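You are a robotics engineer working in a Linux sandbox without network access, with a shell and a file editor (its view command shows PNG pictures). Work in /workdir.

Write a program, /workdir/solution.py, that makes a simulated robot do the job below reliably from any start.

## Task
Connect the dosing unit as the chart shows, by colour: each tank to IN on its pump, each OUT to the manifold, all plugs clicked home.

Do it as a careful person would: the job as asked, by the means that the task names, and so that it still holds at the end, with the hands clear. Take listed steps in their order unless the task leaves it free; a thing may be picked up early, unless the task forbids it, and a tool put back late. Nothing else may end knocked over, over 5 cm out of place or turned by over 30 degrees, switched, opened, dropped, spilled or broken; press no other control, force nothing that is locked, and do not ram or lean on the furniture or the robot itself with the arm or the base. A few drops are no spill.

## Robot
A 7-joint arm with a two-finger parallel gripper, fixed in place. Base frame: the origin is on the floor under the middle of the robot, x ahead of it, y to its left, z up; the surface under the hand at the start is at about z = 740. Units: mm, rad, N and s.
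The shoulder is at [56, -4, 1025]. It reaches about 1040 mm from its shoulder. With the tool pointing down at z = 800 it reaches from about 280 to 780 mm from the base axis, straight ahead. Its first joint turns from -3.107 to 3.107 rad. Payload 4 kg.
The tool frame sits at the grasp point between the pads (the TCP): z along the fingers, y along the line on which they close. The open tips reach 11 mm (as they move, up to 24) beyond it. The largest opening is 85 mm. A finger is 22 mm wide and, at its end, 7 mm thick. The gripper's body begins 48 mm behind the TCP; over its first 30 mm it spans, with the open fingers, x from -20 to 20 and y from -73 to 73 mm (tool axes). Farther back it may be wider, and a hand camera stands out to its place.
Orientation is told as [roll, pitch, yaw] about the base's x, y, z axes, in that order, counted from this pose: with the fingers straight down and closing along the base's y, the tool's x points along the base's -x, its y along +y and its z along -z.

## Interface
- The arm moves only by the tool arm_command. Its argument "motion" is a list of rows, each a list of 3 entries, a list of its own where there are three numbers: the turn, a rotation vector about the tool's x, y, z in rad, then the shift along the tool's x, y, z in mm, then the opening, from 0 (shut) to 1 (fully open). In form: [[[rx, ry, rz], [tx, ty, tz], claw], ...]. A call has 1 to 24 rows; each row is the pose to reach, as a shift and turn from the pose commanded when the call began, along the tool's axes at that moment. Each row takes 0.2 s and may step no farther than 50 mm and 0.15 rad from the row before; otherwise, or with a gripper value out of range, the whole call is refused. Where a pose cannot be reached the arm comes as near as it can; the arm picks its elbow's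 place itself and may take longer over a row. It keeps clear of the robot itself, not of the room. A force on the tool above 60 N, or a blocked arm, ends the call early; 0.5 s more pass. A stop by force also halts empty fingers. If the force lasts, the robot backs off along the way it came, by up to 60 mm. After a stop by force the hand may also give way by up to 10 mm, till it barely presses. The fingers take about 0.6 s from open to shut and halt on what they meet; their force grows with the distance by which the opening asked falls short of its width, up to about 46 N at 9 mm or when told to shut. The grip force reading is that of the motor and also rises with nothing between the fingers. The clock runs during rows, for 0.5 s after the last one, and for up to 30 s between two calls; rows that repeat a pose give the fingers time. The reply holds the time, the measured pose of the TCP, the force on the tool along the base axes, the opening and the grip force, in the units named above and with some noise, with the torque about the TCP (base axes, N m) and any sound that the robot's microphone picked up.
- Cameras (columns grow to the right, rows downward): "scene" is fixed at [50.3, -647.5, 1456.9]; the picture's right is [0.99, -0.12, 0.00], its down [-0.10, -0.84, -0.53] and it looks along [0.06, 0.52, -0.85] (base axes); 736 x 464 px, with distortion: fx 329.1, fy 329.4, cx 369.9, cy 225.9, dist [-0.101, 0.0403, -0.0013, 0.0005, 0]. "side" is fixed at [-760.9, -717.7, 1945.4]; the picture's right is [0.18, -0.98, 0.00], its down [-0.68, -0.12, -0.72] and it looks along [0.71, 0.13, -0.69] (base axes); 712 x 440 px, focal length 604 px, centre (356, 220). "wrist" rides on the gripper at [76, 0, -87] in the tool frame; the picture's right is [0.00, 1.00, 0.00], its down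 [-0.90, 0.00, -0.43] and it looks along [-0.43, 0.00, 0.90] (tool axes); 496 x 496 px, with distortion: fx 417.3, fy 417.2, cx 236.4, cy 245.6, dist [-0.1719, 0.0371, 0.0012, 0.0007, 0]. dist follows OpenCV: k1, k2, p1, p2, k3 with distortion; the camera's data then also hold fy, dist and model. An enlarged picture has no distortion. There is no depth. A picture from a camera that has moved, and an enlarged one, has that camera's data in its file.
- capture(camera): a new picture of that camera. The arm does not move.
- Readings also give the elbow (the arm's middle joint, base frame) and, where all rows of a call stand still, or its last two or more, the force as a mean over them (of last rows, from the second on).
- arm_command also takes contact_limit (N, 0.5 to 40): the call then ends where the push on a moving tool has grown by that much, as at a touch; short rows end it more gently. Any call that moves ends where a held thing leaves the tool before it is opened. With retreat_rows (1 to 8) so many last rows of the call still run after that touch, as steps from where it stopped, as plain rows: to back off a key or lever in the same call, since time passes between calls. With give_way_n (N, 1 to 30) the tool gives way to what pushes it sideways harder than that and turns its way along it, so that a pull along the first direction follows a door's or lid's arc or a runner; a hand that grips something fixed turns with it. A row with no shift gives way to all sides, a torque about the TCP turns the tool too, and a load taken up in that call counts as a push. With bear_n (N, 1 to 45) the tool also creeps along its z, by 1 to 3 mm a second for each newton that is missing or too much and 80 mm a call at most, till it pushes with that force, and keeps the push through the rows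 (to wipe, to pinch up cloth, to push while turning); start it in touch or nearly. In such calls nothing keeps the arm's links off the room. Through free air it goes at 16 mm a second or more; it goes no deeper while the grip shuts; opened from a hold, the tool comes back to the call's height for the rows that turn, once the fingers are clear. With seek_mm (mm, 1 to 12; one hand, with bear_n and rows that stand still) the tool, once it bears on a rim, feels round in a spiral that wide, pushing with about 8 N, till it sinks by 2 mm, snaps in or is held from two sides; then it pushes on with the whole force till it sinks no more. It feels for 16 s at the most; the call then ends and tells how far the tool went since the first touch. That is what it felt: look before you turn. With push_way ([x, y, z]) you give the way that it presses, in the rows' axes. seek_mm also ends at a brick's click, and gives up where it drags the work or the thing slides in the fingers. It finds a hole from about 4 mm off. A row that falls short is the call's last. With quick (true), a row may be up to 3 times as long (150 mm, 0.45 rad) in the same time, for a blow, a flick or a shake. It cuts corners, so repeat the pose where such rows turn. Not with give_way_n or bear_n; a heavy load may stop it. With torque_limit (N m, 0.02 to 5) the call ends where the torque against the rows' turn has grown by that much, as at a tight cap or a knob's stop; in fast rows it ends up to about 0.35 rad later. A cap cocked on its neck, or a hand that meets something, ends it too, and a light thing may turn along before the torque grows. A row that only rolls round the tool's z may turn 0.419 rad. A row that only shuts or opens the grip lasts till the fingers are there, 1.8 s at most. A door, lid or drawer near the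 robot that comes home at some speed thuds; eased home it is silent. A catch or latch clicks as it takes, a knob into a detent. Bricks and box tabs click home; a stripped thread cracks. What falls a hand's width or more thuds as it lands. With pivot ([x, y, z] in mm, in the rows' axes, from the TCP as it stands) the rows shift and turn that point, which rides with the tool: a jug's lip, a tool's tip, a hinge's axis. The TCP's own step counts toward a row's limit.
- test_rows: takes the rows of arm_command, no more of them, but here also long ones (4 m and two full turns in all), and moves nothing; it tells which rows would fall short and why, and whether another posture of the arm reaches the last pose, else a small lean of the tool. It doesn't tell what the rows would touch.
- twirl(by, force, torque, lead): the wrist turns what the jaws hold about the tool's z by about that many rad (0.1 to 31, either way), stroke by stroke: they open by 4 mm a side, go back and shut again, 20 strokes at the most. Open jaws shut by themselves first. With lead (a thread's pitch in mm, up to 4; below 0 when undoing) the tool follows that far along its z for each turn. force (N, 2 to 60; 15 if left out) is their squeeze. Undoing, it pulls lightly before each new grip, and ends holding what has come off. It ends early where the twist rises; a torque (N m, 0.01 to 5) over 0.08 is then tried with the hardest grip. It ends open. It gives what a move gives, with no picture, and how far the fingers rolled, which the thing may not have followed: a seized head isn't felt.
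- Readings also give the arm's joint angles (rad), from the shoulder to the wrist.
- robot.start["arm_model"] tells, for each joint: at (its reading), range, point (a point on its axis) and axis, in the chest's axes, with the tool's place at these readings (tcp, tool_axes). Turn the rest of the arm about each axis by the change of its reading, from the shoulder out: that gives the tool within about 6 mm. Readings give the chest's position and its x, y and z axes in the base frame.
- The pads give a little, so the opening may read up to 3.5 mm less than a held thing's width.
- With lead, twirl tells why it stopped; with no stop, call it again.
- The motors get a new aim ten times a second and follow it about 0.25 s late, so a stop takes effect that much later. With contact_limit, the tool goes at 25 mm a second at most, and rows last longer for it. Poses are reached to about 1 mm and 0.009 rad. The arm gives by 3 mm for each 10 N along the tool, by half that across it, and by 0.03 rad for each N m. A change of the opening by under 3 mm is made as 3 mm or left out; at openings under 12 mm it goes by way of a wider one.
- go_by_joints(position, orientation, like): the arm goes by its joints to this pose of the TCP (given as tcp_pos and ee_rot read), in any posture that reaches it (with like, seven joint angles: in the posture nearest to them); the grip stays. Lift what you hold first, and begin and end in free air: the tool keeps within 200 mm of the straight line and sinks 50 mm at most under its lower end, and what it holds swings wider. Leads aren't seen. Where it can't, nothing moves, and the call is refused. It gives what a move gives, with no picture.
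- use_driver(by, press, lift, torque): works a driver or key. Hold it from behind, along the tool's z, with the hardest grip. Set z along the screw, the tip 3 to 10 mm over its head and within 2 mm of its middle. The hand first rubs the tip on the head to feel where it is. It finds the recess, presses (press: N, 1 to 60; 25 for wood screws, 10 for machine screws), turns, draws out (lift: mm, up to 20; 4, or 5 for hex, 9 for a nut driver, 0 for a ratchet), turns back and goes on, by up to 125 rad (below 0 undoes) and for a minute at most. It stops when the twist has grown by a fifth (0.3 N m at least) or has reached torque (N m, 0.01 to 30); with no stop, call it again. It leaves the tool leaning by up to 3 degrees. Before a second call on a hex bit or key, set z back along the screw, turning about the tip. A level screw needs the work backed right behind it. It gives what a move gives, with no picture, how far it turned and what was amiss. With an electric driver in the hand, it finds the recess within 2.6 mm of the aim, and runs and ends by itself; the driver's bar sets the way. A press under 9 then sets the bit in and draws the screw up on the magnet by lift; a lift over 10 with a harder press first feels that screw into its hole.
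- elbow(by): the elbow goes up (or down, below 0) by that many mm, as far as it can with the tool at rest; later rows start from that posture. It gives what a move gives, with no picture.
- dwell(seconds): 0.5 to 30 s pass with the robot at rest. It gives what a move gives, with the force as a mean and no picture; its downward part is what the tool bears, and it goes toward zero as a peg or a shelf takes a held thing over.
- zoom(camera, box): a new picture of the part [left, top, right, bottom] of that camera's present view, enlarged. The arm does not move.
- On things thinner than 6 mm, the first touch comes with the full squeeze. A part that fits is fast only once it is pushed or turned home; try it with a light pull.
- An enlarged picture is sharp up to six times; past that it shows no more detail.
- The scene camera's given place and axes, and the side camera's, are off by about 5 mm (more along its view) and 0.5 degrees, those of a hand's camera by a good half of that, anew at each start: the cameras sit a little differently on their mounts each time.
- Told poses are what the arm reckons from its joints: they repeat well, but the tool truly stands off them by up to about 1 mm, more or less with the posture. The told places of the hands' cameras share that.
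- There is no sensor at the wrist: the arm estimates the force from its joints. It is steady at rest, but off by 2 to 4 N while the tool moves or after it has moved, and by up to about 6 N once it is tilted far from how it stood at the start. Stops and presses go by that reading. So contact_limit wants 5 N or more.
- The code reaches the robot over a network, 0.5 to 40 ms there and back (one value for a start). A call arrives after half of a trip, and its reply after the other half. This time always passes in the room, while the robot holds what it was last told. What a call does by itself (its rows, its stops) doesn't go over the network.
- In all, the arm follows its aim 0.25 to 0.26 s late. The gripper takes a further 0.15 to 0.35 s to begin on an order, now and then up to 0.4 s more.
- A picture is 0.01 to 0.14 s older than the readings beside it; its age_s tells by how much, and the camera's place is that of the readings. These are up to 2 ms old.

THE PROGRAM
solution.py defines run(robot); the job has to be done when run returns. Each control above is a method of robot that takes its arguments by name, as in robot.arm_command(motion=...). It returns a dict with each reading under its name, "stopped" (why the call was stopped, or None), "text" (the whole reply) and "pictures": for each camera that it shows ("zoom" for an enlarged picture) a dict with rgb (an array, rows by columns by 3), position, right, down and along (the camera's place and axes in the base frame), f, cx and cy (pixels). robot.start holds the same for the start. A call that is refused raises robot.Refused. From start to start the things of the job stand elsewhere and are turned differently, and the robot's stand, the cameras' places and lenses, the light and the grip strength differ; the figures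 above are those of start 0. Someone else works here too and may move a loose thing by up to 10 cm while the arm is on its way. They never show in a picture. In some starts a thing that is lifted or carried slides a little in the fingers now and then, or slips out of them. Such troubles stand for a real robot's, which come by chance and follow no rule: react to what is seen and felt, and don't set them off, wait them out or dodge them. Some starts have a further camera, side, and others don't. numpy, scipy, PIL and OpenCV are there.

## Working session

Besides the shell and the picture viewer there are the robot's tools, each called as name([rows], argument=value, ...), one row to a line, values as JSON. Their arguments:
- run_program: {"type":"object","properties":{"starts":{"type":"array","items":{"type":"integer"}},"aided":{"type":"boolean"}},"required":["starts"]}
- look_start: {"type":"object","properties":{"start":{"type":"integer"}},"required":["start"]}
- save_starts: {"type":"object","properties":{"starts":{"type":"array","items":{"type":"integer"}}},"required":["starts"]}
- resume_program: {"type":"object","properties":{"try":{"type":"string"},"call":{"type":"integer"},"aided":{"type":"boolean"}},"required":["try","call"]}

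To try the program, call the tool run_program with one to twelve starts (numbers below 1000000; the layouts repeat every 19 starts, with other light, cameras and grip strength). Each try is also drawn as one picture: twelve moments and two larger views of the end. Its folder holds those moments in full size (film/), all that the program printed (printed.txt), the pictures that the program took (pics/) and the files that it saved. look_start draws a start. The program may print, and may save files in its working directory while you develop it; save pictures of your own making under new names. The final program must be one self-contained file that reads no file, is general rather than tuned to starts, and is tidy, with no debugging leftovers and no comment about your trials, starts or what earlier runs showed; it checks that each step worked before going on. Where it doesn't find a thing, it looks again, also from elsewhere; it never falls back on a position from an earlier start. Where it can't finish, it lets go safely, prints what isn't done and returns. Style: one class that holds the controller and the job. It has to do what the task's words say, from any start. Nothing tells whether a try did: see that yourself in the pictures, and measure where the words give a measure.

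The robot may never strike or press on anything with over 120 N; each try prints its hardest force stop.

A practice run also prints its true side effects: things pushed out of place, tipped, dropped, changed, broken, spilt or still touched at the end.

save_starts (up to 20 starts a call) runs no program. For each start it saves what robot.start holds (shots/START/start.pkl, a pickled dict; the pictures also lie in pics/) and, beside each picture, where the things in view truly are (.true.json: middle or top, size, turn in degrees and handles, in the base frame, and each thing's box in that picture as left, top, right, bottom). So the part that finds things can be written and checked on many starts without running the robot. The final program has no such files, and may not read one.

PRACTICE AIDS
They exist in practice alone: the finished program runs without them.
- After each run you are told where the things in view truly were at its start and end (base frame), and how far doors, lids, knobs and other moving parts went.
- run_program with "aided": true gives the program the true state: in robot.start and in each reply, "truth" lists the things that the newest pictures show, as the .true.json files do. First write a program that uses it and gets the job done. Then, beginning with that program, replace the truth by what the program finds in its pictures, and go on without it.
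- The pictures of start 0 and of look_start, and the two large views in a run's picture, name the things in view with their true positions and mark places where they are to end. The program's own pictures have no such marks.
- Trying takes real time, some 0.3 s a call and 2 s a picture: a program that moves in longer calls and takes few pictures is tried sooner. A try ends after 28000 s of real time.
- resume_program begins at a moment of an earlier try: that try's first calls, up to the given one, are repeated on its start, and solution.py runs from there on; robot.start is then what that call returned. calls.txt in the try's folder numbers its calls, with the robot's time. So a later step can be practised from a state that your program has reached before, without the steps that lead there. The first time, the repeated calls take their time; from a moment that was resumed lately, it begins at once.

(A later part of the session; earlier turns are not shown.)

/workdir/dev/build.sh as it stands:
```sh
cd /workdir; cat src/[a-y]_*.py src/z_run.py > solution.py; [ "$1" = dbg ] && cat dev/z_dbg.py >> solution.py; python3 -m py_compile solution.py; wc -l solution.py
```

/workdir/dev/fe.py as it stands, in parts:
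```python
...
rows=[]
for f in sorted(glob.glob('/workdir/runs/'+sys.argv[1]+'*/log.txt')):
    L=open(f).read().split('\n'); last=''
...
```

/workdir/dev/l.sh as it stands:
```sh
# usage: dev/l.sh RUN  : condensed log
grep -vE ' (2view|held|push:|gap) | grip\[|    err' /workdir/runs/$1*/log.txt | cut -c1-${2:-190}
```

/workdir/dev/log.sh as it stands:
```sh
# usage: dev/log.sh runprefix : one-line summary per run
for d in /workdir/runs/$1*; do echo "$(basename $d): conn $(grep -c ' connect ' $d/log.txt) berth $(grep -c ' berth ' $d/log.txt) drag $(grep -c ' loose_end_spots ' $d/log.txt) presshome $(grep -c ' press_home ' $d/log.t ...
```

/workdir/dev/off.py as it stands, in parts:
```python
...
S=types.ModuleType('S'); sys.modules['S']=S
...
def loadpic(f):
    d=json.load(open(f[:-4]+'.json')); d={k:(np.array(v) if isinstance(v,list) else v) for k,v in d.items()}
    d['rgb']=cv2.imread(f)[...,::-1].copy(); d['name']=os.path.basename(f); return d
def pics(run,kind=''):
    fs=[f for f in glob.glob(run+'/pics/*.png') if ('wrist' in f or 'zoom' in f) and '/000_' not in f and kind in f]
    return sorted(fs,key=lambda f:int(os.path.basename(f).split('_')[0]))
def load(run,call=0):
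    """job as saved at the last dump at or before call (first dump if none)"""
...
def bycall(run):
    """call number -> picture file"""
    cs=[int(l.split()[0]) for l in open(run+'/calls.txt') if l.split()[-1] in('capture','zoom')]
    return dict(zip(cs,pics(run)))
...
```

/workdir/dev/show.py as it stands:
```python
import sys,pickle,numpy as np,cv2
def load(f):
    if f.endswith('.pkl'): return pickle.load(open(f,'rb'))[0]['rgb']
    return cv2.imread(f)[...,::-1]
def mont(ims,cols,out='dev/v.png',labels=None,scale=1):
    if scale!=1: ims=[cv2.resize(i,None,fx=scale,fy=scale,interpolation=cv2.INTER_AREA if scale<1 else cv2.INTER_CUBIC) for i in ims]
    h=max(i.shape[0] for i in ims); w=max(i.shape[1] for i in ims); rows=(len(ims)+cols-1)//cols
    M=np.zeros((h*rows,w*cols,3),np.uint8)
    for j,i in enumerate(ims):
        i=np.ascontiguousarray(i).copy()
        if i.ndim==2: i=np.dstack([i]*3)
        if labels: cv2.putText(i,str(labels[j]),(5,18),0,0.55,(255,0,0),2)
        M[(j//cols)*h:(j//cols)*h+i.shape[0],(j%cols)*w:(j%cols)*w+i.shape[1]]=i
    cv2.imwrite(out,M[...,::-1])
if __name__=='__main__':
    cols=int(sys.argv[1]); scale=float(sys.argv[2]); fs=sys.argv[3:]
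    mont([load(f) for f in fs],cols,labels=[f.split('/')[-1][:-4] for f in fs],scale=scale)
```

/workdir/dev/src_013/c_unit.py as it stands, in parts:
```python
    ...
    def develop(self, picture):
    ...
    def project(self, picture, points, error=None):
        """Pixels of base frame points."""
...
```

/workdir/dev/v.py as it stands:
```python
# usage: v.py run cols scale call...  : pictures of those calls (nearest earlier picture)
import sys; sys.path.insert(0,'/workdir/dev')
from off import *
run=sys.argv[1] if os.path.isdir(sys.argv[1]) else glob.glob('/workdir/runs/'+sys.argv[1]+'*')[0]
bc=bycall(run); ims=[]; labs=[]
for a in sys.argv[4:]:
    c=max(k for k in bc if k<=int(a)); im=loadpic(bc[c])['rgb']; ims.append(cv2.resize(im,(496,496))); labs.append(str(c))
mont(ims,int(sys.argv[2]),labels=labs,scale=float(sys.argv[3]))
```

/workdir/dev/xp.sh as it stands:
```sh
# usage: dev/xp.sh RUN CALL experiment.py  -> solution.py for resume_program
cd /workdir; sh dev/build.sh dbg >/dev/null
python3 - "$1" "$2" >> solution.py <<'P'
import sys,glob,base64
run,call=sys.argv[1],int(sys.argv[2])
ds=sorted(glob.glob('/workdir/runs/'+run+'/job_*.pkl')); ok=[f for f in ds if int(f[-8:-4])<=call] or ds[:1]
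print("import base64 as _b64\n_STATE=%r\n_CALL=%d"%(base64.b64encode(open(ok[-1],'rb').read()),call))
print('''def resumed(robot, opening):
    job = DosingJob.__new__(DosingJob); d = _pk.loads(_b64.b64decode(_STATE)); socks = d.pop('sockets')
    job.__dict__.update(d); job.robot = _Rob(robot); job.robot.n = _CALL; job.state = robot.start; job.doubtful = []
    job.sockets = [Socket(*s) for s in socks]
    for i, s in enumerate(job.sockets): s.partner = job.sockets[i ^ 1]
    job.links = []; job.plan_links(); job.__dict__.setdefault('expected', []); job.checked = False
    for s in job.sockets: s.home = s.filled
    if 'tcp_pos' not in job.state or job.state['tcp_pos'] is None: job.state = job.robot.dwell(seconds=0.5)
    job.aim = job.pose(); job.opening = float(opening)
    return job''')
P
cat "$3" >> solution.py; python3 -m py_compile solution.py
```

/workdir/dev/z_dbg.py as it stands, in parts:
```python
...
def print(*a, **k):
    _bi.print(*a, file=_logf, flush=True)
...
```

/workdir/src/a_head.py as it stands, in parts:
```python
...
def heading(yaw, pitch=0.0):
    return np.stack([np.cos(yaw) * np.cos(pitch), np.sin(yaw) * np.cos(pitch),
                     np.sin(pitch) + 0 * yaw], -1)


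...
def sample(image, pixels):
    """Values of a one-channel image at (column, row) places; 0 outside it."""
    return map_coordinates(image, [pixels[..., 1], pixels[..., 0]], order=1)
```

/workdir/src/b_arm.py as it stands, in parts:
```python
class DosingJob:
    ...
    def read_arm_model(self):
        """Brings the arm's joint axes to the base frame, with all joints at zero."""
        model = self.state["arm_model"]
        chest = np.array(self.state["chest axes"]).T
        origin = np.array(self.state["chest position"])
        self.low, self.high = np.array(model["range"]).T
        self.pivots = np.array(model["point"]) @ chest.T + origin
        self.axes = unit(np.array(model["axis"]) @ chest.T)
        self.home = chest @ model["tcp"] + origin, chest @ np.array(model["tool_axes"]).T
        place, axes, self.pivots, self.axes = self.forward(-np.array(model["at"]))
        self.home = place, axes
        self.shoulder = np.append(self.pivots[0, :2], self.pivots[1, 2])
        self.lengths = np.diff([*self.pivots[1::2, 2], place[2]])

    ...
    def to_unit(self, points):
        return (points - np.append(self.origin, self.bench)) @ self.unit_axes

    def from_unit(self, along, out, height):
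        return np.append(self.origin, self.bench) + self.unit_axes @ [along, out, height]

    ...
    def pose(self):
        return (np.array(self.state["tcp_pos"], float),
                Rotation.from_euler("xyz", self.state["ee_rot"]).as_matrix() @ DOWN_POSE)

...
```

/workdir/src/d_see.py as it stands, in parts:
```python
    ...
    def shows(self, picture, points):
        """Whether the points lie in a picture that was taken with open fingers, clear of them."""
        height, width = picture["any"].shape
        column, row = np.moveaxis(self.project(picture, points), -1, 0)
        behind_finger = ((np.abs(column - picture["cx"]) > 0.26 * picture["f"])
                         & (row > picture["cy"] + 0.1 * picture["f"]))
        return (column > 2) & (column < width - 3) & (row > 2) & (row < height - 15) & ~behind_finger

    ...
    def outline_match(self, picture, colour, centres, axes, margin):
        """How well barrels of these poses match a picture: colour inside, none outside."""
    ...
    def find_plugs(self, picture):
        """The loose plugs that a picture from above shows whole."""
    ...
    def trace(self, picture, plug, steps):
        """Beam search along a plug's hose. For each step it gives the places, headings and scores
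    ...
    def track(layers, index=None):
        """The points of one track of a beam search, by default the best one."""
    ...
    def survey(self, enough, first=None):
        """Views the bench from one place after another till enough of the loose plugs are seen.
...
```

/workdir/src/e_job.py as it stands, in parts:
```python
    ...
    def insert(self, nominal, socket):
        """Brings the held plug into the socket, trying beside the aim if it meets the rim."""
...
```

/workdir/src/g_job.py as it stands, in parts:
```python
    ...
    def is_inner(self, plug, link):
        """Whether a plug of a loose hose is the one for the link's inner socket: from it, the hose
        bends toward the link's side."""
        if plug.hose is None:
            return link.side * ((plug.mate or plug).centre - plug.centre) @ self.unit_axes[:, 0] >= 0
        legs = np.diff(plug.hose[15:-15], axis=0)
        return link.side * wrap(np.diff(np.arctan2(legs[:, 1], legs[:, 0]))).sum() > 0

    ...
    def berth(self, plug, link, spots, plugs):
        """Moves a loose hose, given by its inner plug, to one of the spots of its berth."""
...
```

```bash
cd /workdir; sh dev/log.sh 016; sh dev/l.sh 016_start65 165 | grep -v put_down | head -70
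```

```text
016_start64: conn 7 berth 10 drag 7 presshome 0 trouble 7 pop 0 END t2031 cpu 232 filled 7 home 7 
016_start65: conn 4 berth 14 drag 13 presshome 0 trouble 12 pop 0 END t2754 cpu 373 filled 3 home 3 
016_start66: conn 12 berth 12 drag 0 presshome 0 trouble 0 pop 0 END t2304 cpu 174 filled 12 home 12 
016_start67: conn 12 berth 6 drag 1 presshome 0 trouble 0 pop 0 END t1576 cpu 123 filled 12 home 12 
016_start68: conn 12 berth 8 drag 0 presshome 0 trouble 0 pop 0 END t1973 cpu 127 filled 12 home 12 
016_start69: conn 16 berth 5 drag 17 presshome 1 trouble 7 pop 1 END t2993 cpu 211 filled 12 home 12 
016_start70: conn 12 berth 8 drag 1 presshome 0 trouble 0 pop 0 END t1920 cpu 137 filled 12 home 12 
016_start71: conn 12 berth 10 drag 0 presshome 0 trouble 0 pop 0 END t2195 cpu 195 filled 12 home 12 
#10 t10 calibrate 
    #50 survey 4p: b-27/94 b50/138 g194/71 y239/43* g281/74 y328/69* y404/160* y476/122* g549/101* g649/160* b728/143 b812/111
#51 t101 berth y[328, 69, 8]/-6°>239 s0.75 link yellow IN to y[-158, 105, 8]/4° s-1.73
    #99 survey 7p: y-204/161? b-28/92 b50/136 g194/79 g281/61 y404/158* y477/121* g549/104* g650/160* b729/144 b813/112
#100 t219 berth y[404, 159, 8]/27°>477 s0.79 link yellow OUT to y[532, 80, 8]/-35° s-3.85
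    #146 survey 7p: y-202/162? b-27/93 b50/137 g194/81? g281/63? g572/73? y592/126 y601/143 g649/156? b728/143 b813/112
#147 t357 berth y[592, 127, 8]/-32°>601 s0.57 link yellow OUT to y[522, 80, 8]/-35° s-3.66
    #192 survey 7p: y-202/162? b-27/93 b51/138 g195/81? y415/68 y437/50 g572/73? g651/154? b728/144 b813/113
#193 t474 berth y[416, 69, 8]/24°>437 s0.80 link yellow OUT to y[512, 80, 8]/-45° s-2.40
    #237 survey 7p: y-202/162? b-27/92 b50/137 g195/81 g281/63 y474/51? g569/75 g652/154 b728/144 b813/113
#238 t579 berth g[569, 76, 8]/-44°>652 s0.56 link green OUT to g[752, 95, 8]/-54° s-5.23
    #281 survey 7p: y-202/162? b-27/93 b50/138 g194/81 g281/63 y475/50? b728/144* g744/88 b800/116* g801/185
#282 t702 berth b[729, 145, 8]/21°>800 s0.76 link blue OUT to b[652, 105, 8]/-35° s-3.67
    #324 survey 7p: y-201/162? b-27/94 b50/138 g195/81? y462/33 y475/50 b627/105 b717/157 g744/88* g807/188*
#325 t834 berth g[745, 89, 8]/-53°>807 s0.50 link green OUT to g[812, 105, 8]/-35° s-0.01
    #370 survey 7p: y-201/162? b-27/94 b50/138 g194/81 g281/63 y474/50? b637/128* b737/103* g807/104 g912/198
#371 t956 berth b[637, 129, 8]/18°>737 s0.78 link blue OUT to b[652, 95, 8]/-35° s-0.25
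    #416 survey 7p: y-202/162? b-27/93 b50/138 g195/81 g282/63 y462/33 y475/50 b612/80 b646/109 g827/77 g902/195
#417 t1087 berth y[-202, 162, 8]/-62° s0.75 link yellow IN to y[-138, 105, 8]/4° s-3.49
   #436 go_by_joints heard=thud stopped=None F=[-1.1, 0.5, -1.1]
   #437 arm_command heard=thud, thud, thud stopped=None F=[-1.5, 0.5, -1.1]
    #456 survey 7p: b-27/93 b51/138 g194/81? y475/50? b612/80 b646/108 g828/76 g902/194
#457 t1209 berth g[195, 81, 8]/12° s0.63 link green IN to g[172, 60, 8]/4° s-3.45
   #464 REFUSED go_by_joints it found no way there; nothing moved from [468.5, 101.5, 1101.8] [1.101, 0.513, 1.452, 1.408, -0.513, 1.653, -2.848] to [ 468.  100. 110
    #506 survey 7p: b-28/93 b50/136 g170/60 g282/54 y475/48? b613/79 b647/107 g829/76 g903/194
#507 t1299 berth g[282, 54, 8]/2°>170 s0.66 link green IN to g[202, 70, 8]/45° s-0.35
    #551 survey 7p: b-27/93 b49/138 g128/148? g229/54? y474/50? b612/80 b646/108 g827/77? g902/195?
#552 t1429 berth g[903, 195, 8]/-66° s0.58 link green OUT to g[852, 105, 8]/-35° s-4.32
    #596 survey 7p: b-28/92 b49/137 g128/148 g229/53 y464/32 y476/49 b613/79 b647/107 g827/76 g852/103
#600 t1533 connect g[230, 54, 8]/39°>128 s0.74 green IN
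    #654 survey 6p: b-27/92 b50/137 g270/134? y464/32 y476/47
#655 t1646 loose_end green IN
    cannot take: crowd 0 crossed 0 route False
#658 t1652 loose_end_spots g[272, 136, 8]/44°>S s0.86 green tank
    spots g[275, 90, 8]/45° s-0.29 g[305, 100, 8]/45° s-0.37
    #681 survey 2p: b49/138? g272/88S y464/30? b646/109?
#685 t1705 connect g[274, 90, 8]/43°>S s0.86 green tank
    #737 survey 7p: b-28/93 b49/136 y466/29? b613/79 b647/107 g827/76 g852/103
    cannot take: crowd 184 crossed 0 route True
#744 t1812 berth y[467, 29, 8]/-12° s0.54 link yellow OUT to y[542, 80, 8]/-24° s-4.55
    #785 survey 7p: b-28/93 b49/136 y470/36* y541/77* b613/79 b647/107 g827/75 g852/103
#789 t1898 connect y[470, 37, 8]/-14°>541 s0.58 yellow OUT
   #805 go_by_joints heard=thud stopped=None F=[24.1, 0.1, -30.8]
Trying again: a move fell short: None.
    #837 survey 7p: b-27/93 b50/138 y500/61? b612/80 b646/108 g826/76 g851/104
    cannot take: crowd 245 crossed 0 route True
#841 t2040 berth y[501, 62, 8]/-29° s0.56 link yellow OUT to y[532, 100, 8]/-15° s-4.66
    #885 survey 7p: b-27/93 b50/137 y499/103 y531/99 b612/80 b646/108 g826/76 g850/104
#889 t2141 connect y[532, 99, 8]/-20°>499 s0.92 yellow OUT
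    #925 survey 1p: y454/83S b646/109?
    cannot take: crowd 108 crossed 0 route True
#929 t2203 loose_end_spots y[455, 84, 8]/-41°>S s0.92 yellow manifold
    spots y[514, 70, 8]/-29° s-0.30 y[534, 90, 8]/-45° s-0.42
Trying again: a move fell short: None.
    #948 survey 1p: y394/27S b646/109?
    cannot take: crowd 0 crossed 135 route True
#952 t2264 loose_end_spots y[395, 28, 8]/-6°>S s0.91 yellow manifold
    spots y[534, 60, 8]/-29° s-0.72 y[534, 90, 8]/-45° s-0.78
Trying again: a move fell short: None.
    #974 survey 1p: y381/26S b646/109?
    cannot take: crowd 0 crossed 140 route True
#978 t2305 loose_end_spots y[383, 28, 8]/-6°>S s0.92 yellow manifold
    spots y[544, 60, 8]/-29° s-0.85 y[534, 90, 8]/-15° s-0.96
Trying again: a move fell short: None.
   #995 go_by_joints heard=thud stopped=None F=[-1.1, -1.0, -1.3]
    #1006 survey 4p: y290/43S b612/80 b646/108 g850/104?
    cannot take: crowd 0 crossed 160 route False
#1010 t2346 loose_end_spots y[292, 44, 8]/65°>S s0.95 yellow manifold
    spots y[524, 60, 8]/-29° s-1.16 y[524, 90, 8]/-45° s-1.22
    #1032 survey 1p: y482/26S
```

```bash
cd /workdir; grep err runs/016_start65/log.txt; python3 dev/v.py 016_start65 3 1.0 40 45 50 85 140 230
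```

```text
    err [ 2.2  2.2 -3.9  2.3 -2.9 -2.4] bench 741.5 dist 559 facing 0
```

View /workdir/dev/v.png

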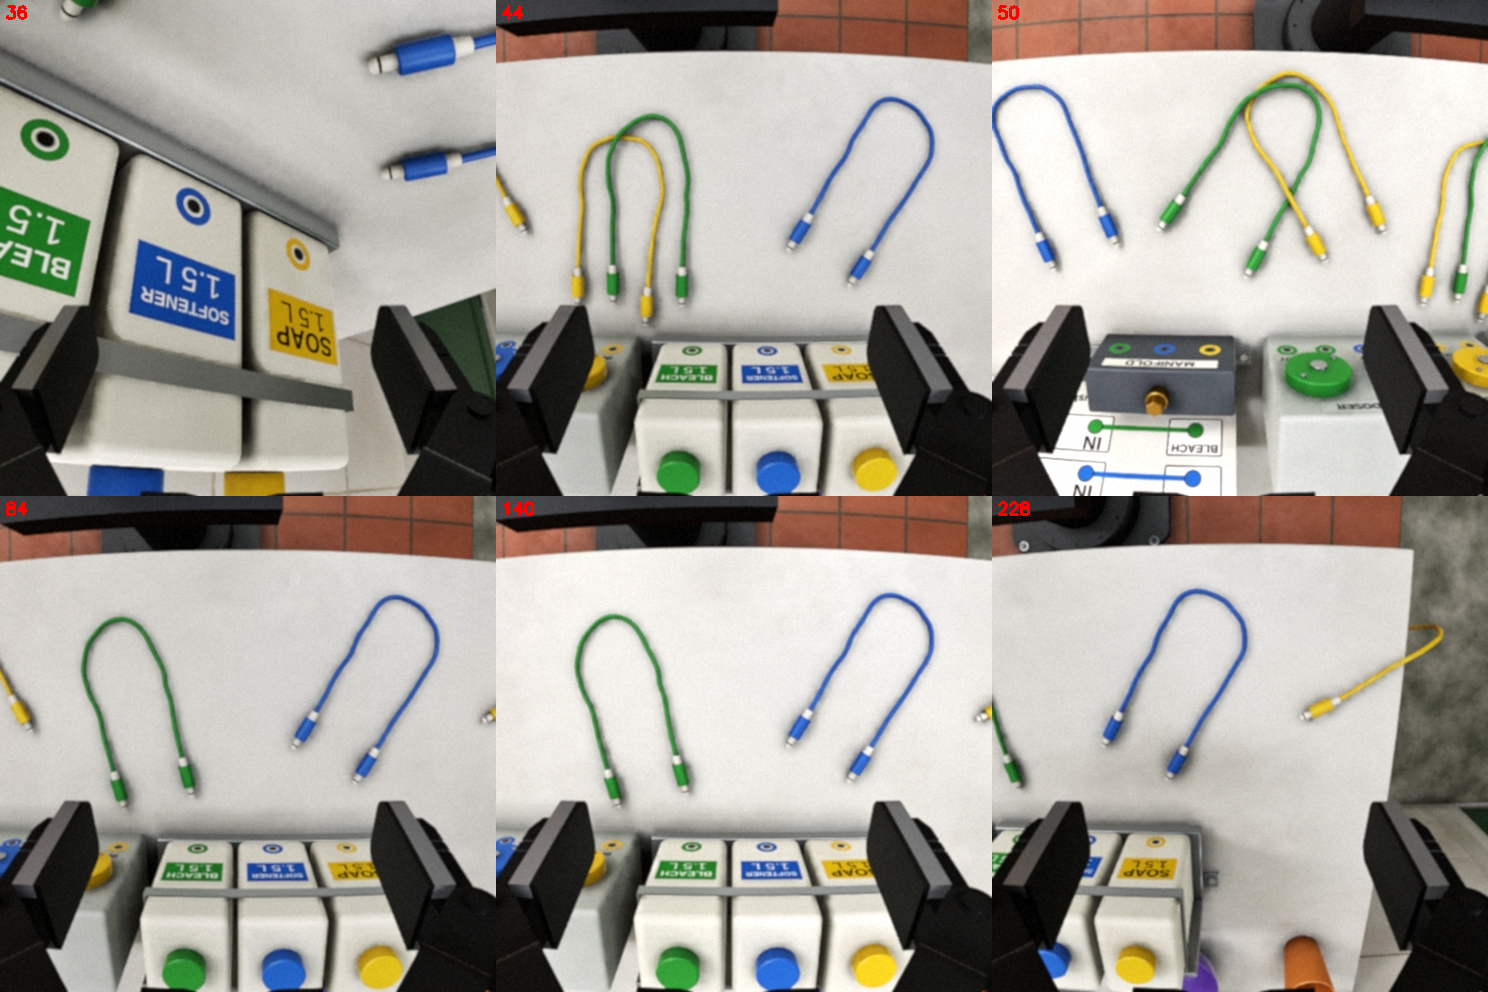

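```bash
cd /workdir; cat > /tmp/t.py <<'EOF'
import sys; sys.path.insert(0,'/workdir/dev')
from off import *
for run in sorted(glob.glob('runs/016*')+glob.glob('runs/015*')):
    job,_=load(run,0); bc=bycall(run); ds=sorted(glob.glob(run+'/job_*')); n0,n1=[int(f[-8:-4]) for f in ds[:2]]
    ps=[job.develop(loadpic(f)) for c,f in bc.items() if n0<c<=n1][:3]
    out=[]
    res={0:[],1:[],2:[]}; sc={0:[],1:[],2:[]}; hs={0:[],1:[],2:[]}; hue={0:[],1:[],2:[]}
    for q in ps:
        hsv=cv2.cvtColor((q['rgb']*job.white_gain).astype(np.float32),cv2.COLOR_RGB2HSV)
        for p in job.find_plugs(q):
            tr=job.track(job.trace(q,p,25)); px=job.project(q,tr[3:]); sc[p.colour].append(p.score)
            res[p.colour].append(np.median(S.sample(q['tint'][p.colour],px))); hs[p.colour].append(np.median(S.sample(hsv[...,1],px))); hue[p.colour].append(np.median(S.sample(hsv[...,0],px)))
    print(run[-2:],'gain',(job.white_gain*255).round(2),*['| sc %.2f tint %.2f sat %.2f hue %3.0f'%(np.median(sc[c]),np.median(res[c]),np.median(hs[c]),np.median(hue[c])) for c in range(3) if sc[c]])
EOF
python3 /tmp/t.py
```

```text
58 gain [1.01 0.98 1.01] | sc 0.85 tint 0.88 sat 0.74 hue  50 | sc 0.92 tint 0.79 sat 0.62 hue 219 | sc 0.77 tint 0.80 sat 0.58 hue 120
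59 gain [0.96 1.   1.04] | sc 0.77 tint 0.79 sat 0.68 hue  50 | sc 0.75 tint 0.96 sat 0.73 hue 220 | sc 0.65 tint 0.74 sat 0.54 hue 121
60 gain [0.97 0.98 1.04] | sc 0.85 tint 0.85 sat 0.72 hue  49 | sc 0.80 tint 0.90 sat 0.69 hue 220 | sc 0.78 tint 0.71 sat 0.53 hue 119
61 gain [0.99 1.   1.01] | sc 0.92 tint 0.89 sat 0.74 hue  50 | sc 0.85 tint 0.98 sat 0.75 hue 217 | sc 0.88 tint 0.73 sat 0.54 hue 120
62 gain [1.03 0.98 0.99] | sc 0.87 tint 0.91 sat 0.76 hue  50 | sc 0.84 tint 0.98 sat 0.76 hue 219 | sc 0.77 tint 0.87 sat 0.61 hue 125
63 gain [1.01 0.97 1.02] | sc 0.79 tint 0.88 sat 0.74 hue  48 | sc 0.76 tint 0.90 sat 0.69 hue 219 | sc 0.73 tint 0.67 sat 0.51 hue 124
64 gain [0.96 0.98 1.06] | sc 0.76 tint 0.89 sat 0.75 hue  50 | sc 0.73 tint 0.89 sat 0.69 hue 219 | sc 0.73 tint 0.73 sat 0.54 hue 118
65 gain [0.99 0.99 1.02] | sc 0.77 tint 0.81 sat 0.69 hue  48 | sc 0.73 tint 0.91 sat 0.69 hue 222 | sc 0.62 tint 0.74 sat 0.54 hue 123
66 gain [0.96 0.99 1.05] | sc 0.83 tint 0.80 sat 0.69 hue  50 | sc 0.81 tint 0.85 sat 0.66 hue 219 | sc 0.70 tint 0.70 sat 0.52 hue 120
67 gain [0.98 0.99 1.03] | sc 0.81 tint 0.89 sat 0.75 hue  50 | sc 0.78 tint 0.95 sat 0.72 hue 219 | sc 0.73 tint 0.68 sat 0.56 hue 121
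68 gain [1.   0.98 1.02] | sc 0.80 tint 0.79 sat 0.68 hue  50 | sc 0.77 tint 0.87 sat 0.67 hue 219 | sc 0.73 tint 0.72 sat 0.53 hue 119
69 gain [0.97 0.98 1.05] | sc 0.84 tint 0.83 sat 0.71 hue  50 | sc 0.81 tint 0.93 sat 0.71 hue 219 | sc 0.81 tint 0.81 sat 0.58 hue 119
70 gain [0.95 0.98 1.07] | sc 0.82 tint 0.83 sat 0.71 hue  49 | sc 0.82 tint 0.96 sat 0.73 hue 220 | sc 0.80 tint 0.75 sat 0.55 hue 118
71 gain [0.99 0.99 1.02] | sc 0.79 tint 0.80 sat 0.69 hue  50 | sc 0.75 tint 0.99 sat 0.75 hue 220 | sc 0.70 tint 0.74 sat 0.54 hue 123
```

```bash
cd /workdir; sh dev/l.sh 016_start64 165 | grep -v put_down | sed -n '2,62p'
```

```text
    #53 survey 5p: b104/166* y142/109* b166/147* y233/131* g380/141* y429/103 g470/135* y513/80 g557/171 g643/144 b729/88 b815/60
#54 t92 berth y[234, 131, 8]/-11°>142 s0.79 link yellow IN to y[-98, 105, 8]/34° s-0.01
    #92 survey 5p: y-220/235 y-174/156 b103/168 b170/138 g380/141* y429/104 g470/135* y513/81 g557/172 g643/144 b729/88 b815/60
#93 t195 berth b[171, 139, 8]/27°>103 s0.71 link blue IN to b[52, 105, 8]/34° s-0.01
    #129 survey 5p: y-221/235 y-174/156 b-34/185 b53/106 g380/141* y429/103 g470/135* y512/80 g557/171 g643/144 b729/88 b815/60
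#130 t296 berth g[470, 136, 8]/5°>380 s0.72 link green IN to g[202, 80, 8]/34° s-0.01
    #171 survey 6p: y-220/235 y-174/156 b-34/185 b53/106 g178/97 g260/58 y470/87 y514/80 g557/172 g643/144 b729/88 b815/60
#172 t422 berth g[558, 172, 8]/18°>643 s0.66 link green OUT to g[802, 105, 8]/-4° s-4.50
    #209 survey 5p: y-221/235 y-174/156 b-34/184 b53/106 g179/97 g260/58 y469/87 y514/80 b729/88* b814/60* g868/114 g952/141
#210 t529 berth b[729, 88, 8]/18°>814 s0.68 link blue OUT to b[662, 105, 8]/-24° s-0.19
    #252 survey 7p: y-221/235 y-174/156 b-34/185 b53/106 g179/98 g260/58 y470/87 y514/80 b641/104 b753/155 g895/90 g915/163
#253 t678 berth g[895, 91, 8]/-77°>915 s0.60 link green OUT to g[852, 115, 8]/-45° s-4.64
    #288 survey 5p: y-220/235 y-174/156 b-34/184 b53/106 g179/97 g260/58 y470/87 y514/81 b643/108 b759/206 g852/115* g884/168*
#289 t777 berth g[853, 115, 8]/-67°>884 s0.58 link green OUT to g[822, 105, 8]/-4° s-0.68
   #302 dwell heard=thud stopped=None F=[-0.9, 1.7, 1.1]
    #331 survey 7p: y-221/235 y-174/156 b-34/184 b53/106 g178/97 g260/58 y470/87 y514/81 b785/113? g844/102 g933/125
#332 t921 berth b[786, 114, 8]/105° s0.72 link blue OUT to b[662, 105, 8]/-24° s-0.16
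   #360 go_by_joints heard=thud stopped=None F=[-0.4, 1.2, 0.5]
    #380 survey 7p: y-220/235 y-174/156 b-34/185 b53/106 g178/97 g260/59 y470/87 y514/80 g698/327 g742/219 b958/339?
#381 t1052 berth b[959, 339, 8]/-125° s0.78 link blue OUT to b[632, 95, 8]/-15° s-1.18
   #402 go_by_joints heard=thud stopped=None F=[-1.4, 1.8, -1.5]
    #422 survey 7p: y-221/235 y-174/156 b-34/185 b53/106 g179/97 g260/58 y470/87 y513/80 g662/244 g674/360? g699/359 b877/246?
#428 t1194 connect g[260, 58, 8]/15°>179 s0.77 green IN
    #467 survey 2p: b53/106? g264/113S y470/87?
#471 t1257 connect g[264, 113, 8]/49°>S s0.90 green tank
    #526 survey 7p: y-221/235 y-174/156 b-34/185 b53/106 y470/87 y514/80 g663/244 g699/358 b877/246?
#530 t1389 connect y[470, 87, 8]/-1°>514 s0.95 yellow OUT
    #566 survey 1p: y496/80S g661/244?
#570 t1449 connect y[497, 80, 8]/-36°>S s0.92 yellow manifold
    #624 survey 7p: y-220/235 y-174/156 b-34/184 b53/106 g662/244 g672/359? g699/358 b877/246?
#628 t1565 connect b[53, 106, 8]/35°>-34 s0.84 blue IN
    #664 survey 1p: b204/116S
#668 t1625 connect b[204, 115, 8]/44°>S s0.92 blue tank
    #722 survey 7p: y-221/235 y-174/156 g663/244 g673/359? g699/359 b877/246?
    cannot take: crowd 61 crossed 0 route True
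#728 t1751 berth b[878, 247, 8]/-107° s0.81 link blue OUT to b[612, 95, 8]/-35° s-2.47
   #748 go_by_joints heard=thud stopped=None F=[-2.1, 1.4, -0.2]
   #753 REFUSED go_by_joints it found no way there; nothing moved from [383.7, 238.5, 1132.3] [0.66, 0.284, -0.007, 1.25, 0.044, 1.705, -2.723] to [-170.  661.  999.
   #755 REFUSED go_by_joints it found no way there; nothing moved from [119.9, 612.1, 1058.6] [1.564, 0.759, -0.031, 0.712, 0.229, 1.639, 0.36] to [-170.  661.  999.
   #757 REFUSED go_by_joints it found no way there; nothing moved from [-67.2, 661.3, 1020.2] [1.869, 0.916, -0.028, 0.534, 0.283, 1.614, 1.396] to [-170.  661.  999
    #771 survey 6p: y-221/236 y-174/156 g612/308 g687/394 b769/365* b808/210*
#775 t1868 connect b[808, 211, 8]/-83°>769 s0.95 blue OUT
    #819 survey 3p: g477/287 g543/383 b618/366S
    cannot take: crowd 0 crossed 60 route True
#823 t1946 loose_end_spots b[623, 370, 8]/-136°>S s0.88 blue manifold
    spots b[588, 160, 8]/-29° s-1.51 b[568, 180, 8]/-45° s-1.52
Trying again: found no way to move the plug for blue manifold.
    #831 survey 3p: g477/286 g543/383 b618/366S
    cannot take: crowd 0 crossed 60 route True
#835 t1959 loose_end_spots b[623, 370, 8]/-137°>S s0.89 blue manifold
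    spots b[588, 160, 8]/-29° s-1.51 b[568, 180, 8]/-45° s-1.52
Trying again: found no way to move the plug for blue manifold.
    #843 survey 3p: g477/286 g543/383 b618/366S
    cannot take: crowd 0 crossed 60 route True
#847 t1972 loose_end_spots b[623, 370, 8]/-137°>S s0.90 blue manifold
    spots b[588, 160, 8]/-29° s-1.51 b[568, 180, 8]/-45° s-1.52
Trying again: found no way to move the plug for blue manifold.
    #855 survey 3p: g478/286 g543/383 b618/366S
    cannot take: crowd 0 crossed 65 route True
#859 t1986 loose_end_spots b[623, 370, 8]/-137°>S s0.88 blue manifold
    spots b[588, 160, 8]/-29° s-1.51 b[568, 180, 8]/-45° s-1.52
```

```bash
cd /workdir; cat > dev/m.py <<'EOF'
# usage: m.py run cols [from to] : stitched top view of each survey (pictures since the last hold)
import sys; sys.path.insert(0,'/workdir/dev')
from off import *
run=glob.glob('/workdir/runs/'+sys.argv[1]+'*')[0]; cols=int(sys.argv[2]); lo,hi=(int(sys.argv[3]),int(sys.argv[4])) if len(sys.argv)>3 else (0,99999)
job,_=load(run,0); bc=bycall(run); ims=[]
sv=[(int(m[1]),int(m[2])) for m in re.finditer(r'#(\d+) survey (\d+)p',open(run+'/log.txt').read())]
a,o=np.meshgrid(np.arange(-360,1150,1.7),np.arange(-30,430,1.7)); P=np.dstack([a,o,0*a+5])@job.unit_axes.T+np.append(job.origin,job.bench)
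for n,k in sv:
    if not lo<=n<=hi: continue
    im=np.zeros(a.shape+(3,),np.uint8); near=np.full(a.shape,np.inf)
    for c in [c for c in bc if c<=n][-k:]:
        q=loadpic(bc[c]); q['any']=q['rgb'][...,0]; px=job.project(q,P).astype(np.float32); d=np.linalg.norm((P-q['position'])[...,:2],axis=-1)
        b=job.shows(q,P)&(d<near); near[b]=d[b]; im[b]=cv2.remap(q['rgb'],px,None,cv2.INTER_LINEAR)[b]
    for s in range(-300,1101,100): cv2.putText(im,str(s),(int((s+360)/1.7)-8,12),0,.35,(255,0,255))
    cv2.putText(im,'#%d'%n,(4,260),0,.7,(255,255,0),2); ims.append(im)
while len(ims)%cols: ims.append(0*ims[0])
cv2.imwrite('/workdir/dev/v.png',np.vstack([np.hstack(ims[i:i+cols]) for i in range(0,len(ims),cols)])[...,::-1])
EOF
python3 dev/m.py 016_start64 2 0 425
```

```text
(no output)
```

View /workdir/dev/v.png

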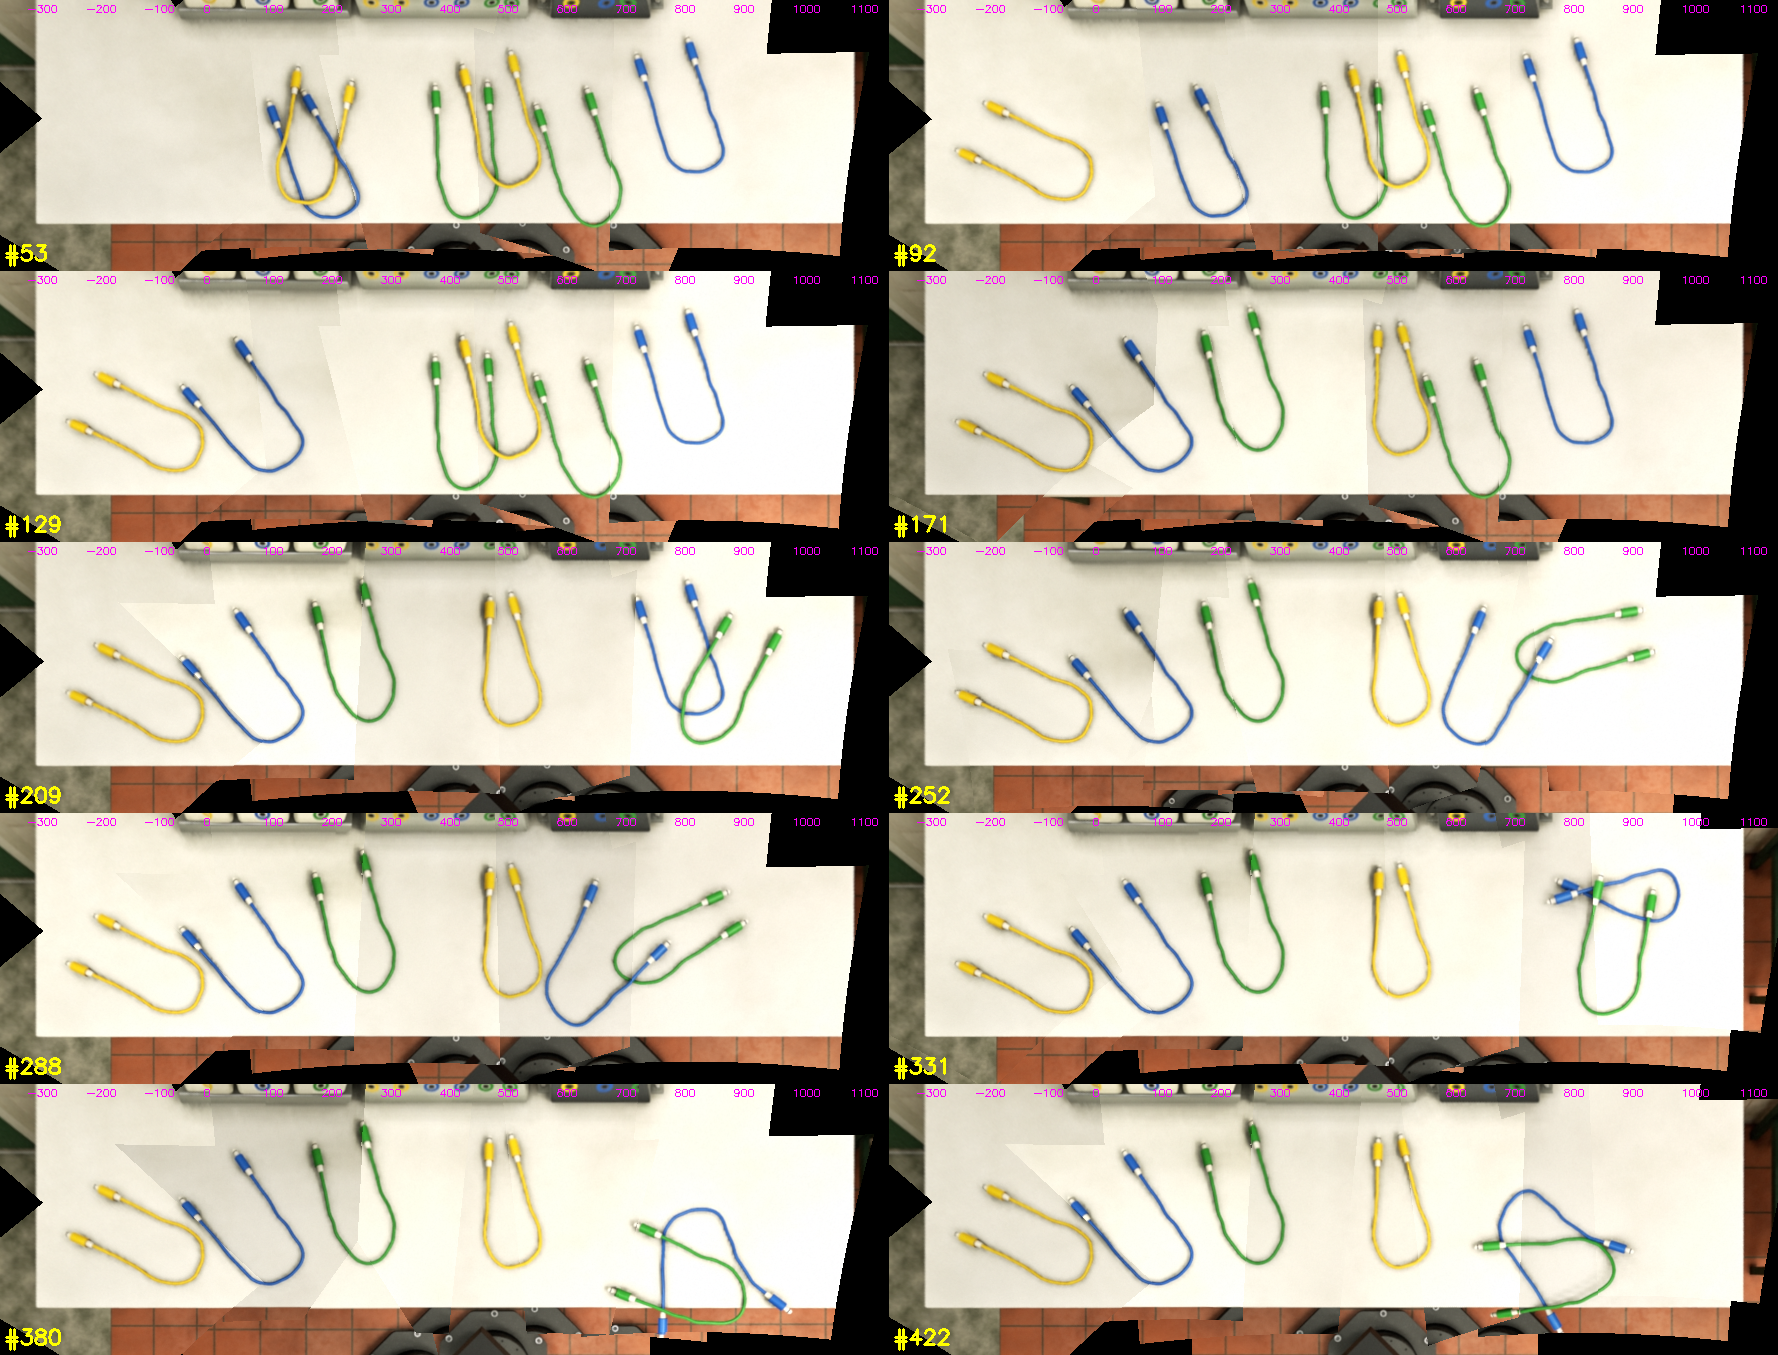

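```bash
cd /workdir
cat > dev/x3.py <<'EOF'
def run(robot):
    job = resumed(robot, 85)
    plugs, pictures = job.survey(lambda seen: sum(p.hose is not None for p in seen) >= 4, job.from_unit(200, 170, 0))
    link = job.links[4]; plug = [p for p in plugs if p.colour == 0 and p.hose is not None and job.is_inner(p, link) and job.to_unit(p.centre)[0] < 300][0]
    f = job.settle
    def settle(seconds=0.5):
        if seconds < 1: return f()
        print('hover', job.robot.n, job.robot.t, job.to_unit(job.pose()[0]))
        for i in range(8):
            job.robot.capture(camera='wrist'); f()
    job.settle = settle
    job.berth(plug, link, [link.berth], plugs)
    job.survey(lambda seen: True, job.from_unit(-100, 170, 0))
EOF
sh dev/xp.sh 016_start64 53 dev/x3.py
```

```text
(no output)
```

resume_program(try="016_start64", call=53)

```text
start 64: the program crashed; ended at 171 s after 45 calls; force stops 0; side effects: none; picture: runs/017_start64/film.png
truly, at the start (base frame, mm): blue hose middle [59.0, 498.0, 746.0]; blue hose plug middle [74.0, 627.0, 748.0], turned -25.0 degrees; blue hose plug middle [130.0, 597.0, 749.0], turned -16.0 degrees; yellow hose middle [65.0, 532.0, 748.0]; yellow hose plug middle [142.0, 640.0, 749.0], turned -54.0 degrees; yellow hose plug middle [190.0, 559.0, 748.0], turned -57.0 degrees; green hose middle [241.0, 329.0, 744.0]; green hose plug middle [288.0, 450.0, 748.0], turned -41.0 degrees; green hose plug middle [356.0, 390.0, 748.0], turned -40.0 degrees; yellow hose middle [323.0, 315.0, 746.0]; yellow hose plug middle [348.0, 441.0, 748.0], turned -31.0 degrees; yellow hose plug middle [424.0, 398.0, 748.0], turned -31.0 degrees; green hose middle [375.0, 174.0, 744.0]; green hose plug middle [391.0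, 303.0, 748.0], turned -27.0 degrees; green hose plug middle [471.0, 262.0, 748.0], turned -27.0 degrees; blue hose middle [557.0, 112.0, 744.0]
truly, at the end (base frame, mm): blue hose middle [87.0, 486.0, 744.0]; blue hose plug middle [74.0, 627.0, 748.0], turned -19.0 degrees; blue hose plug middle [222.0, 550.0, 748.0], turned -46.0 degrees; yellow hose middle [-77.0, 700.0, 744.0]; yellow hose plug middle [-69.0, 824.0, 748.0], turned -26.0 degrees; yellow hose plug middle [12.0, 799.0, 748.0], turned -24.0 degrees; green hose middle [241.0, 329.0, 744.0]; green hose plug middle [288.0, 450.0, 748.0], turned -41.0 degrees; green hose plug middle [356.0, 390.0, 748.0], turned -40.0 degrees; yellow hose middle [323.0, 315.0, 746.0]; yellow hose plug middle [348.0, 441.0, 748.0], turned -31.0 degrees; yellow hose plug middle [424.0, 398.0, 748.0], turned -31.0 degrees; green hose middle [375.0, 174.0, 744.0]; green hose plug middle [391.0, 303.0, 748.0], turned -27.0 degrees; green hose plug middle [471.0, 262.0, 748.0], turned -27.0 degrees; blue hose middle [557.0, 112.0, 744.0]
Traceback (most recent call last):
  File "solution.py", line 1836, in run
    job.survey(lambda seen: True, job.from_unit(-100, 170, 0))
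    ~~~~~~~~~~^^^^^^^^^^^^^^^^^^^^^^^^^^^^^^^^^^^^^^^^^^^^^^^^
  File "solution.py", line 1770, in g
    if post: post(job, a, r)
             ~~~~^^^^^^^^^^^
  File "solution.py", line 1780, in _sv
    print('    #%d survey %dp: %s' % (job.robot.n, len(r[1]), ' '.join('%s%d/%d%s' % (COLOURS[p.colour][0], *job.to_unit(p.centre)[:2], '?' if p.mate is None else 'S' if isinstance(p.mate, Socket) else '*' if p.covered > .5 else '') for p in sorted(r[0], key=lambda p: job.to_unit(p.centre)[0])))); _save(job)
                                                                                                                                                                                                                                                                                                           ~~~~~^^^^^
  File "solution.py", line 1778, in _save
    def _save(job, *_): _pk.dump(_state(job), open('job_%04d.pkl' % job.robot.n, 'wb'))
                        ~~~~~~~~^^^^^^^^^^^^^^^^^^^^^^^^^^^^^^^^^^^^^^^^^^^^^^^^^^^^^^^
AttributeError: Can't get local object 'run.<locals>.settle'
```

```bash
cd /workdir; cat runs/017_start64/log.txt | cut -c1-150; sed -n '68,100p' runs/017_start64/calls.txt | tr '\n' ';'; python3 - <<'EOF'
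import sys,glob; sys.path.insert(0,'/workdir/dev')
from off import *
fs=pics('/workdir/runs/017_start64')[-9:]
mont([cv2.imread(f)[...,::-1] for f in fs],5,scale=0.7)
EOF
```

```text
    #56 survey 1p: b104/167* y142/109* b166/147* y232/131* g379/141 y428/104? g469/135
#57 t108 berth y[233, 132, 8]/-11°>142 s0.78 link yellow IN to y[-98, 105, 8]/34° s0.00
    #66 grip[184, 308, 25] w6 lean0 dz -0.5 width 4.8
hover 71 146.1 [-135.6   68.1  356. ]
    #98 survey 1p: y-135/128 y-61/88 b105/167?
68 141.0 s arm_command;69 142.7 s go_by_joints;70 144.5 s go_by_joints;71 146.1 s go_by_joints;72 146.1 s capture;73 147.2 s dwell;74 147.2 s capture;75 148.3 s dwell;76 148.3 s capture;77 149.3 s dwell;78 149.4 s capture;79 150.4 s dwell;80 150.5 s capture;81 151.5 s dwell;82 151.6 s capture;83 152.6 s dwell;84 152.7 s capture;85 153.7 s dwell;86 153.8 s capture;87 154.8 s dwell;88 156.2 s go_by_joints;89 157.8 s go_by_joints;90 159.3 s go_by_joints;91 160.8 s go_by_joints;92 163.0 s arm_command;93 164.1 s arm_command;94 165.4 s arm_command;95 166.6 s arm_command;96 169.3 s go_by_joints;97 170.9 s arm_command;98 170.9 s capture;
```

View /workdir/dev/v.png

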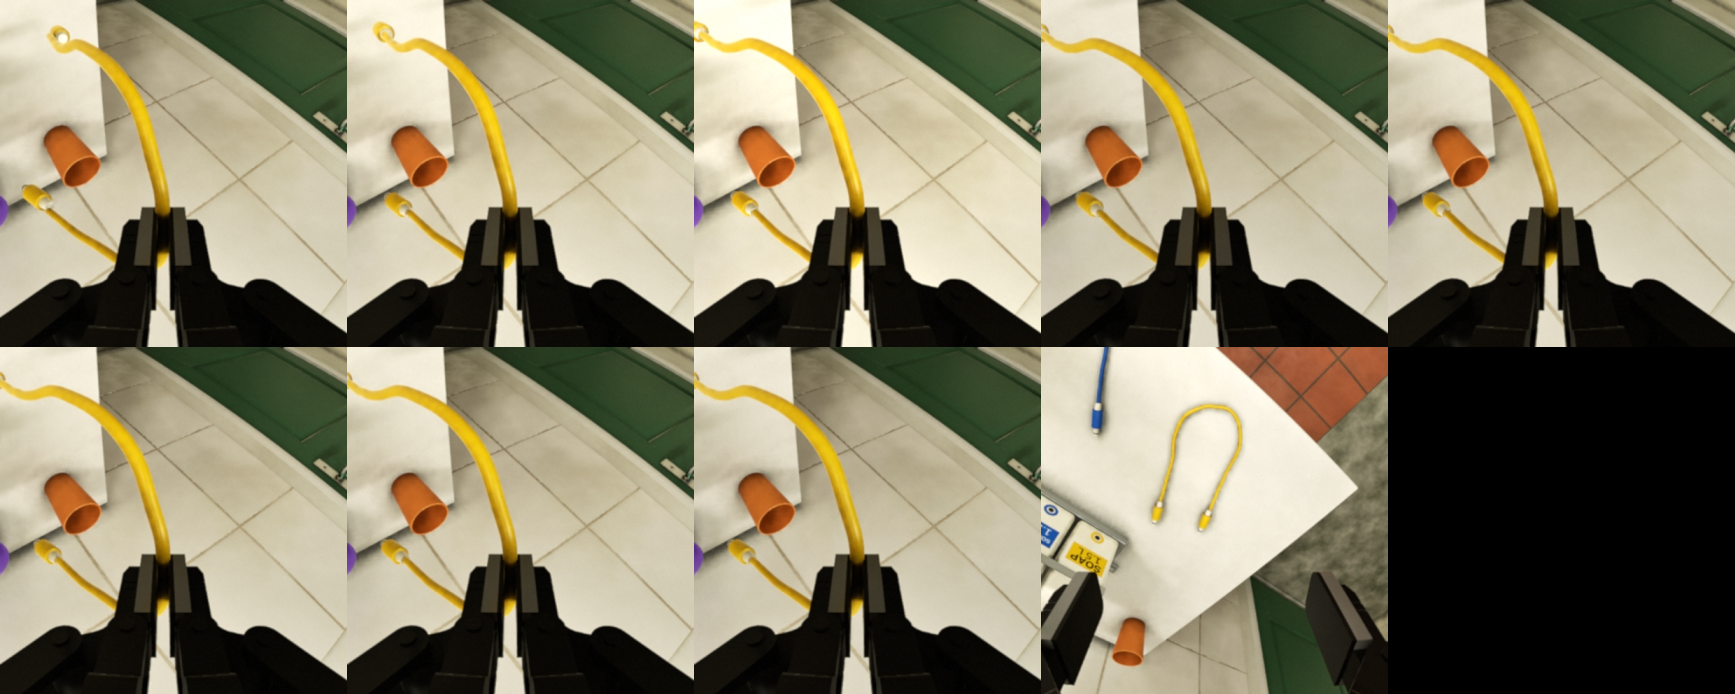

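```bash
cd /workdir; cat > dev/t9.py <<'EOF'
# candidates of find_plugs in survey pictures: score with two margins, neck value
import sys; sys.path.insert(0,'/workdir/dev')
from off import *
import pickle
rows=[]
for pre in sys.argv[1:]:
    run=glob.glob('/workdir/runs/'+pre+'*')[0]; bc=bycall(run)
    sv=[(int(m[1]),int(m[2])) for m in re.finditer(r'#(\d+) survey (\d+)p',open(run+'/log.txt').read())]
    for n,k in sv[::4]:
        job,_=load(run,n)
        for c in [c for c in bc if c<=n][-k:][:4]:
            q=job.develop(loadpic(bc[c])); cand=[]; f=job.fit_plug
            def fit(*a):
                r=f(*a); cand.append(r); return r
            job.fit_plug=fit; found=job.find_plugs(q); job.fit_plug=f
            for p in cand:
                around=p.centre+36*S.heading(p.yaw+np.array([-.3,.3,np.pi-.3,np.pi+.3]))
                if not job.shows(q,around).all() or job.to_unit(p.centre)[1]<4: continue
                nk=p.centre+np.array([a*p.axis+x*np.cross(S.UP,p.axis) for a in(-19,19) for x in(-7,-3.5,0,3.5,7)])
                neck=S.sample(q['tint'][p.colour],job.project(q,nk)).mean()
                s3=job.outline_match(q,p.colour,p.centre[None],p.axis[None],3.2)[0]
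                ok=any(np.linalg.norm(o.centre-p.centre)<13 for o in found)
                x,y=job.project(q,p.centre); crop=cv2.resize(cv2.getRectSubPix(q['rgb'],(64,64),(float(x),float(y))),(128,128))
                rows.append((pre[-2:],c,p.colour,p.score,s3,neck,ok,crop))
pickle.dump(rows,open('/tmp/cand.pkl','wb'))
EOF
timeout 570 python3 dev/t9.py 016_start65 016_start69 015_start59; python3 - <<'EOF'
import pickle,sys,numpy as np,cv2
rows=pickle.load(open('/tmp/cand.pkl','rb')); print(len(rows),sum(r[6] for r in rows))
sel=[r for r in rows if not r[6]]; sel.sort(key=lambda r:-r[4]); sel=sel[:42]+sorted([r for r in rows if r[6]],key=lambda r:r[4])[:14]
ims=[]
for r in sel:
    im=r[7].copy(); cv2.putText(im,'%s %.2f %.2f'%(r[0],r[3],r[4]),(1,11),0,.42,(255,0,0) if not r[6] else (0,0,0),1); cv2.putText(im,'n%.2f %s'%(r[5],'ybg'[r[2]]),(1,124),0,.42,(255,0,0),1); ims.append(im)
while len(ims)%14: ims.append(0*ims[0])
cv2.imwrite('/workdir/dev/v.png',np.vstack([np.hstack(ims[i:i+14]) for i in range(0,len(ims),14)])[...,::-1])
EOF
```

```text
189 180
```

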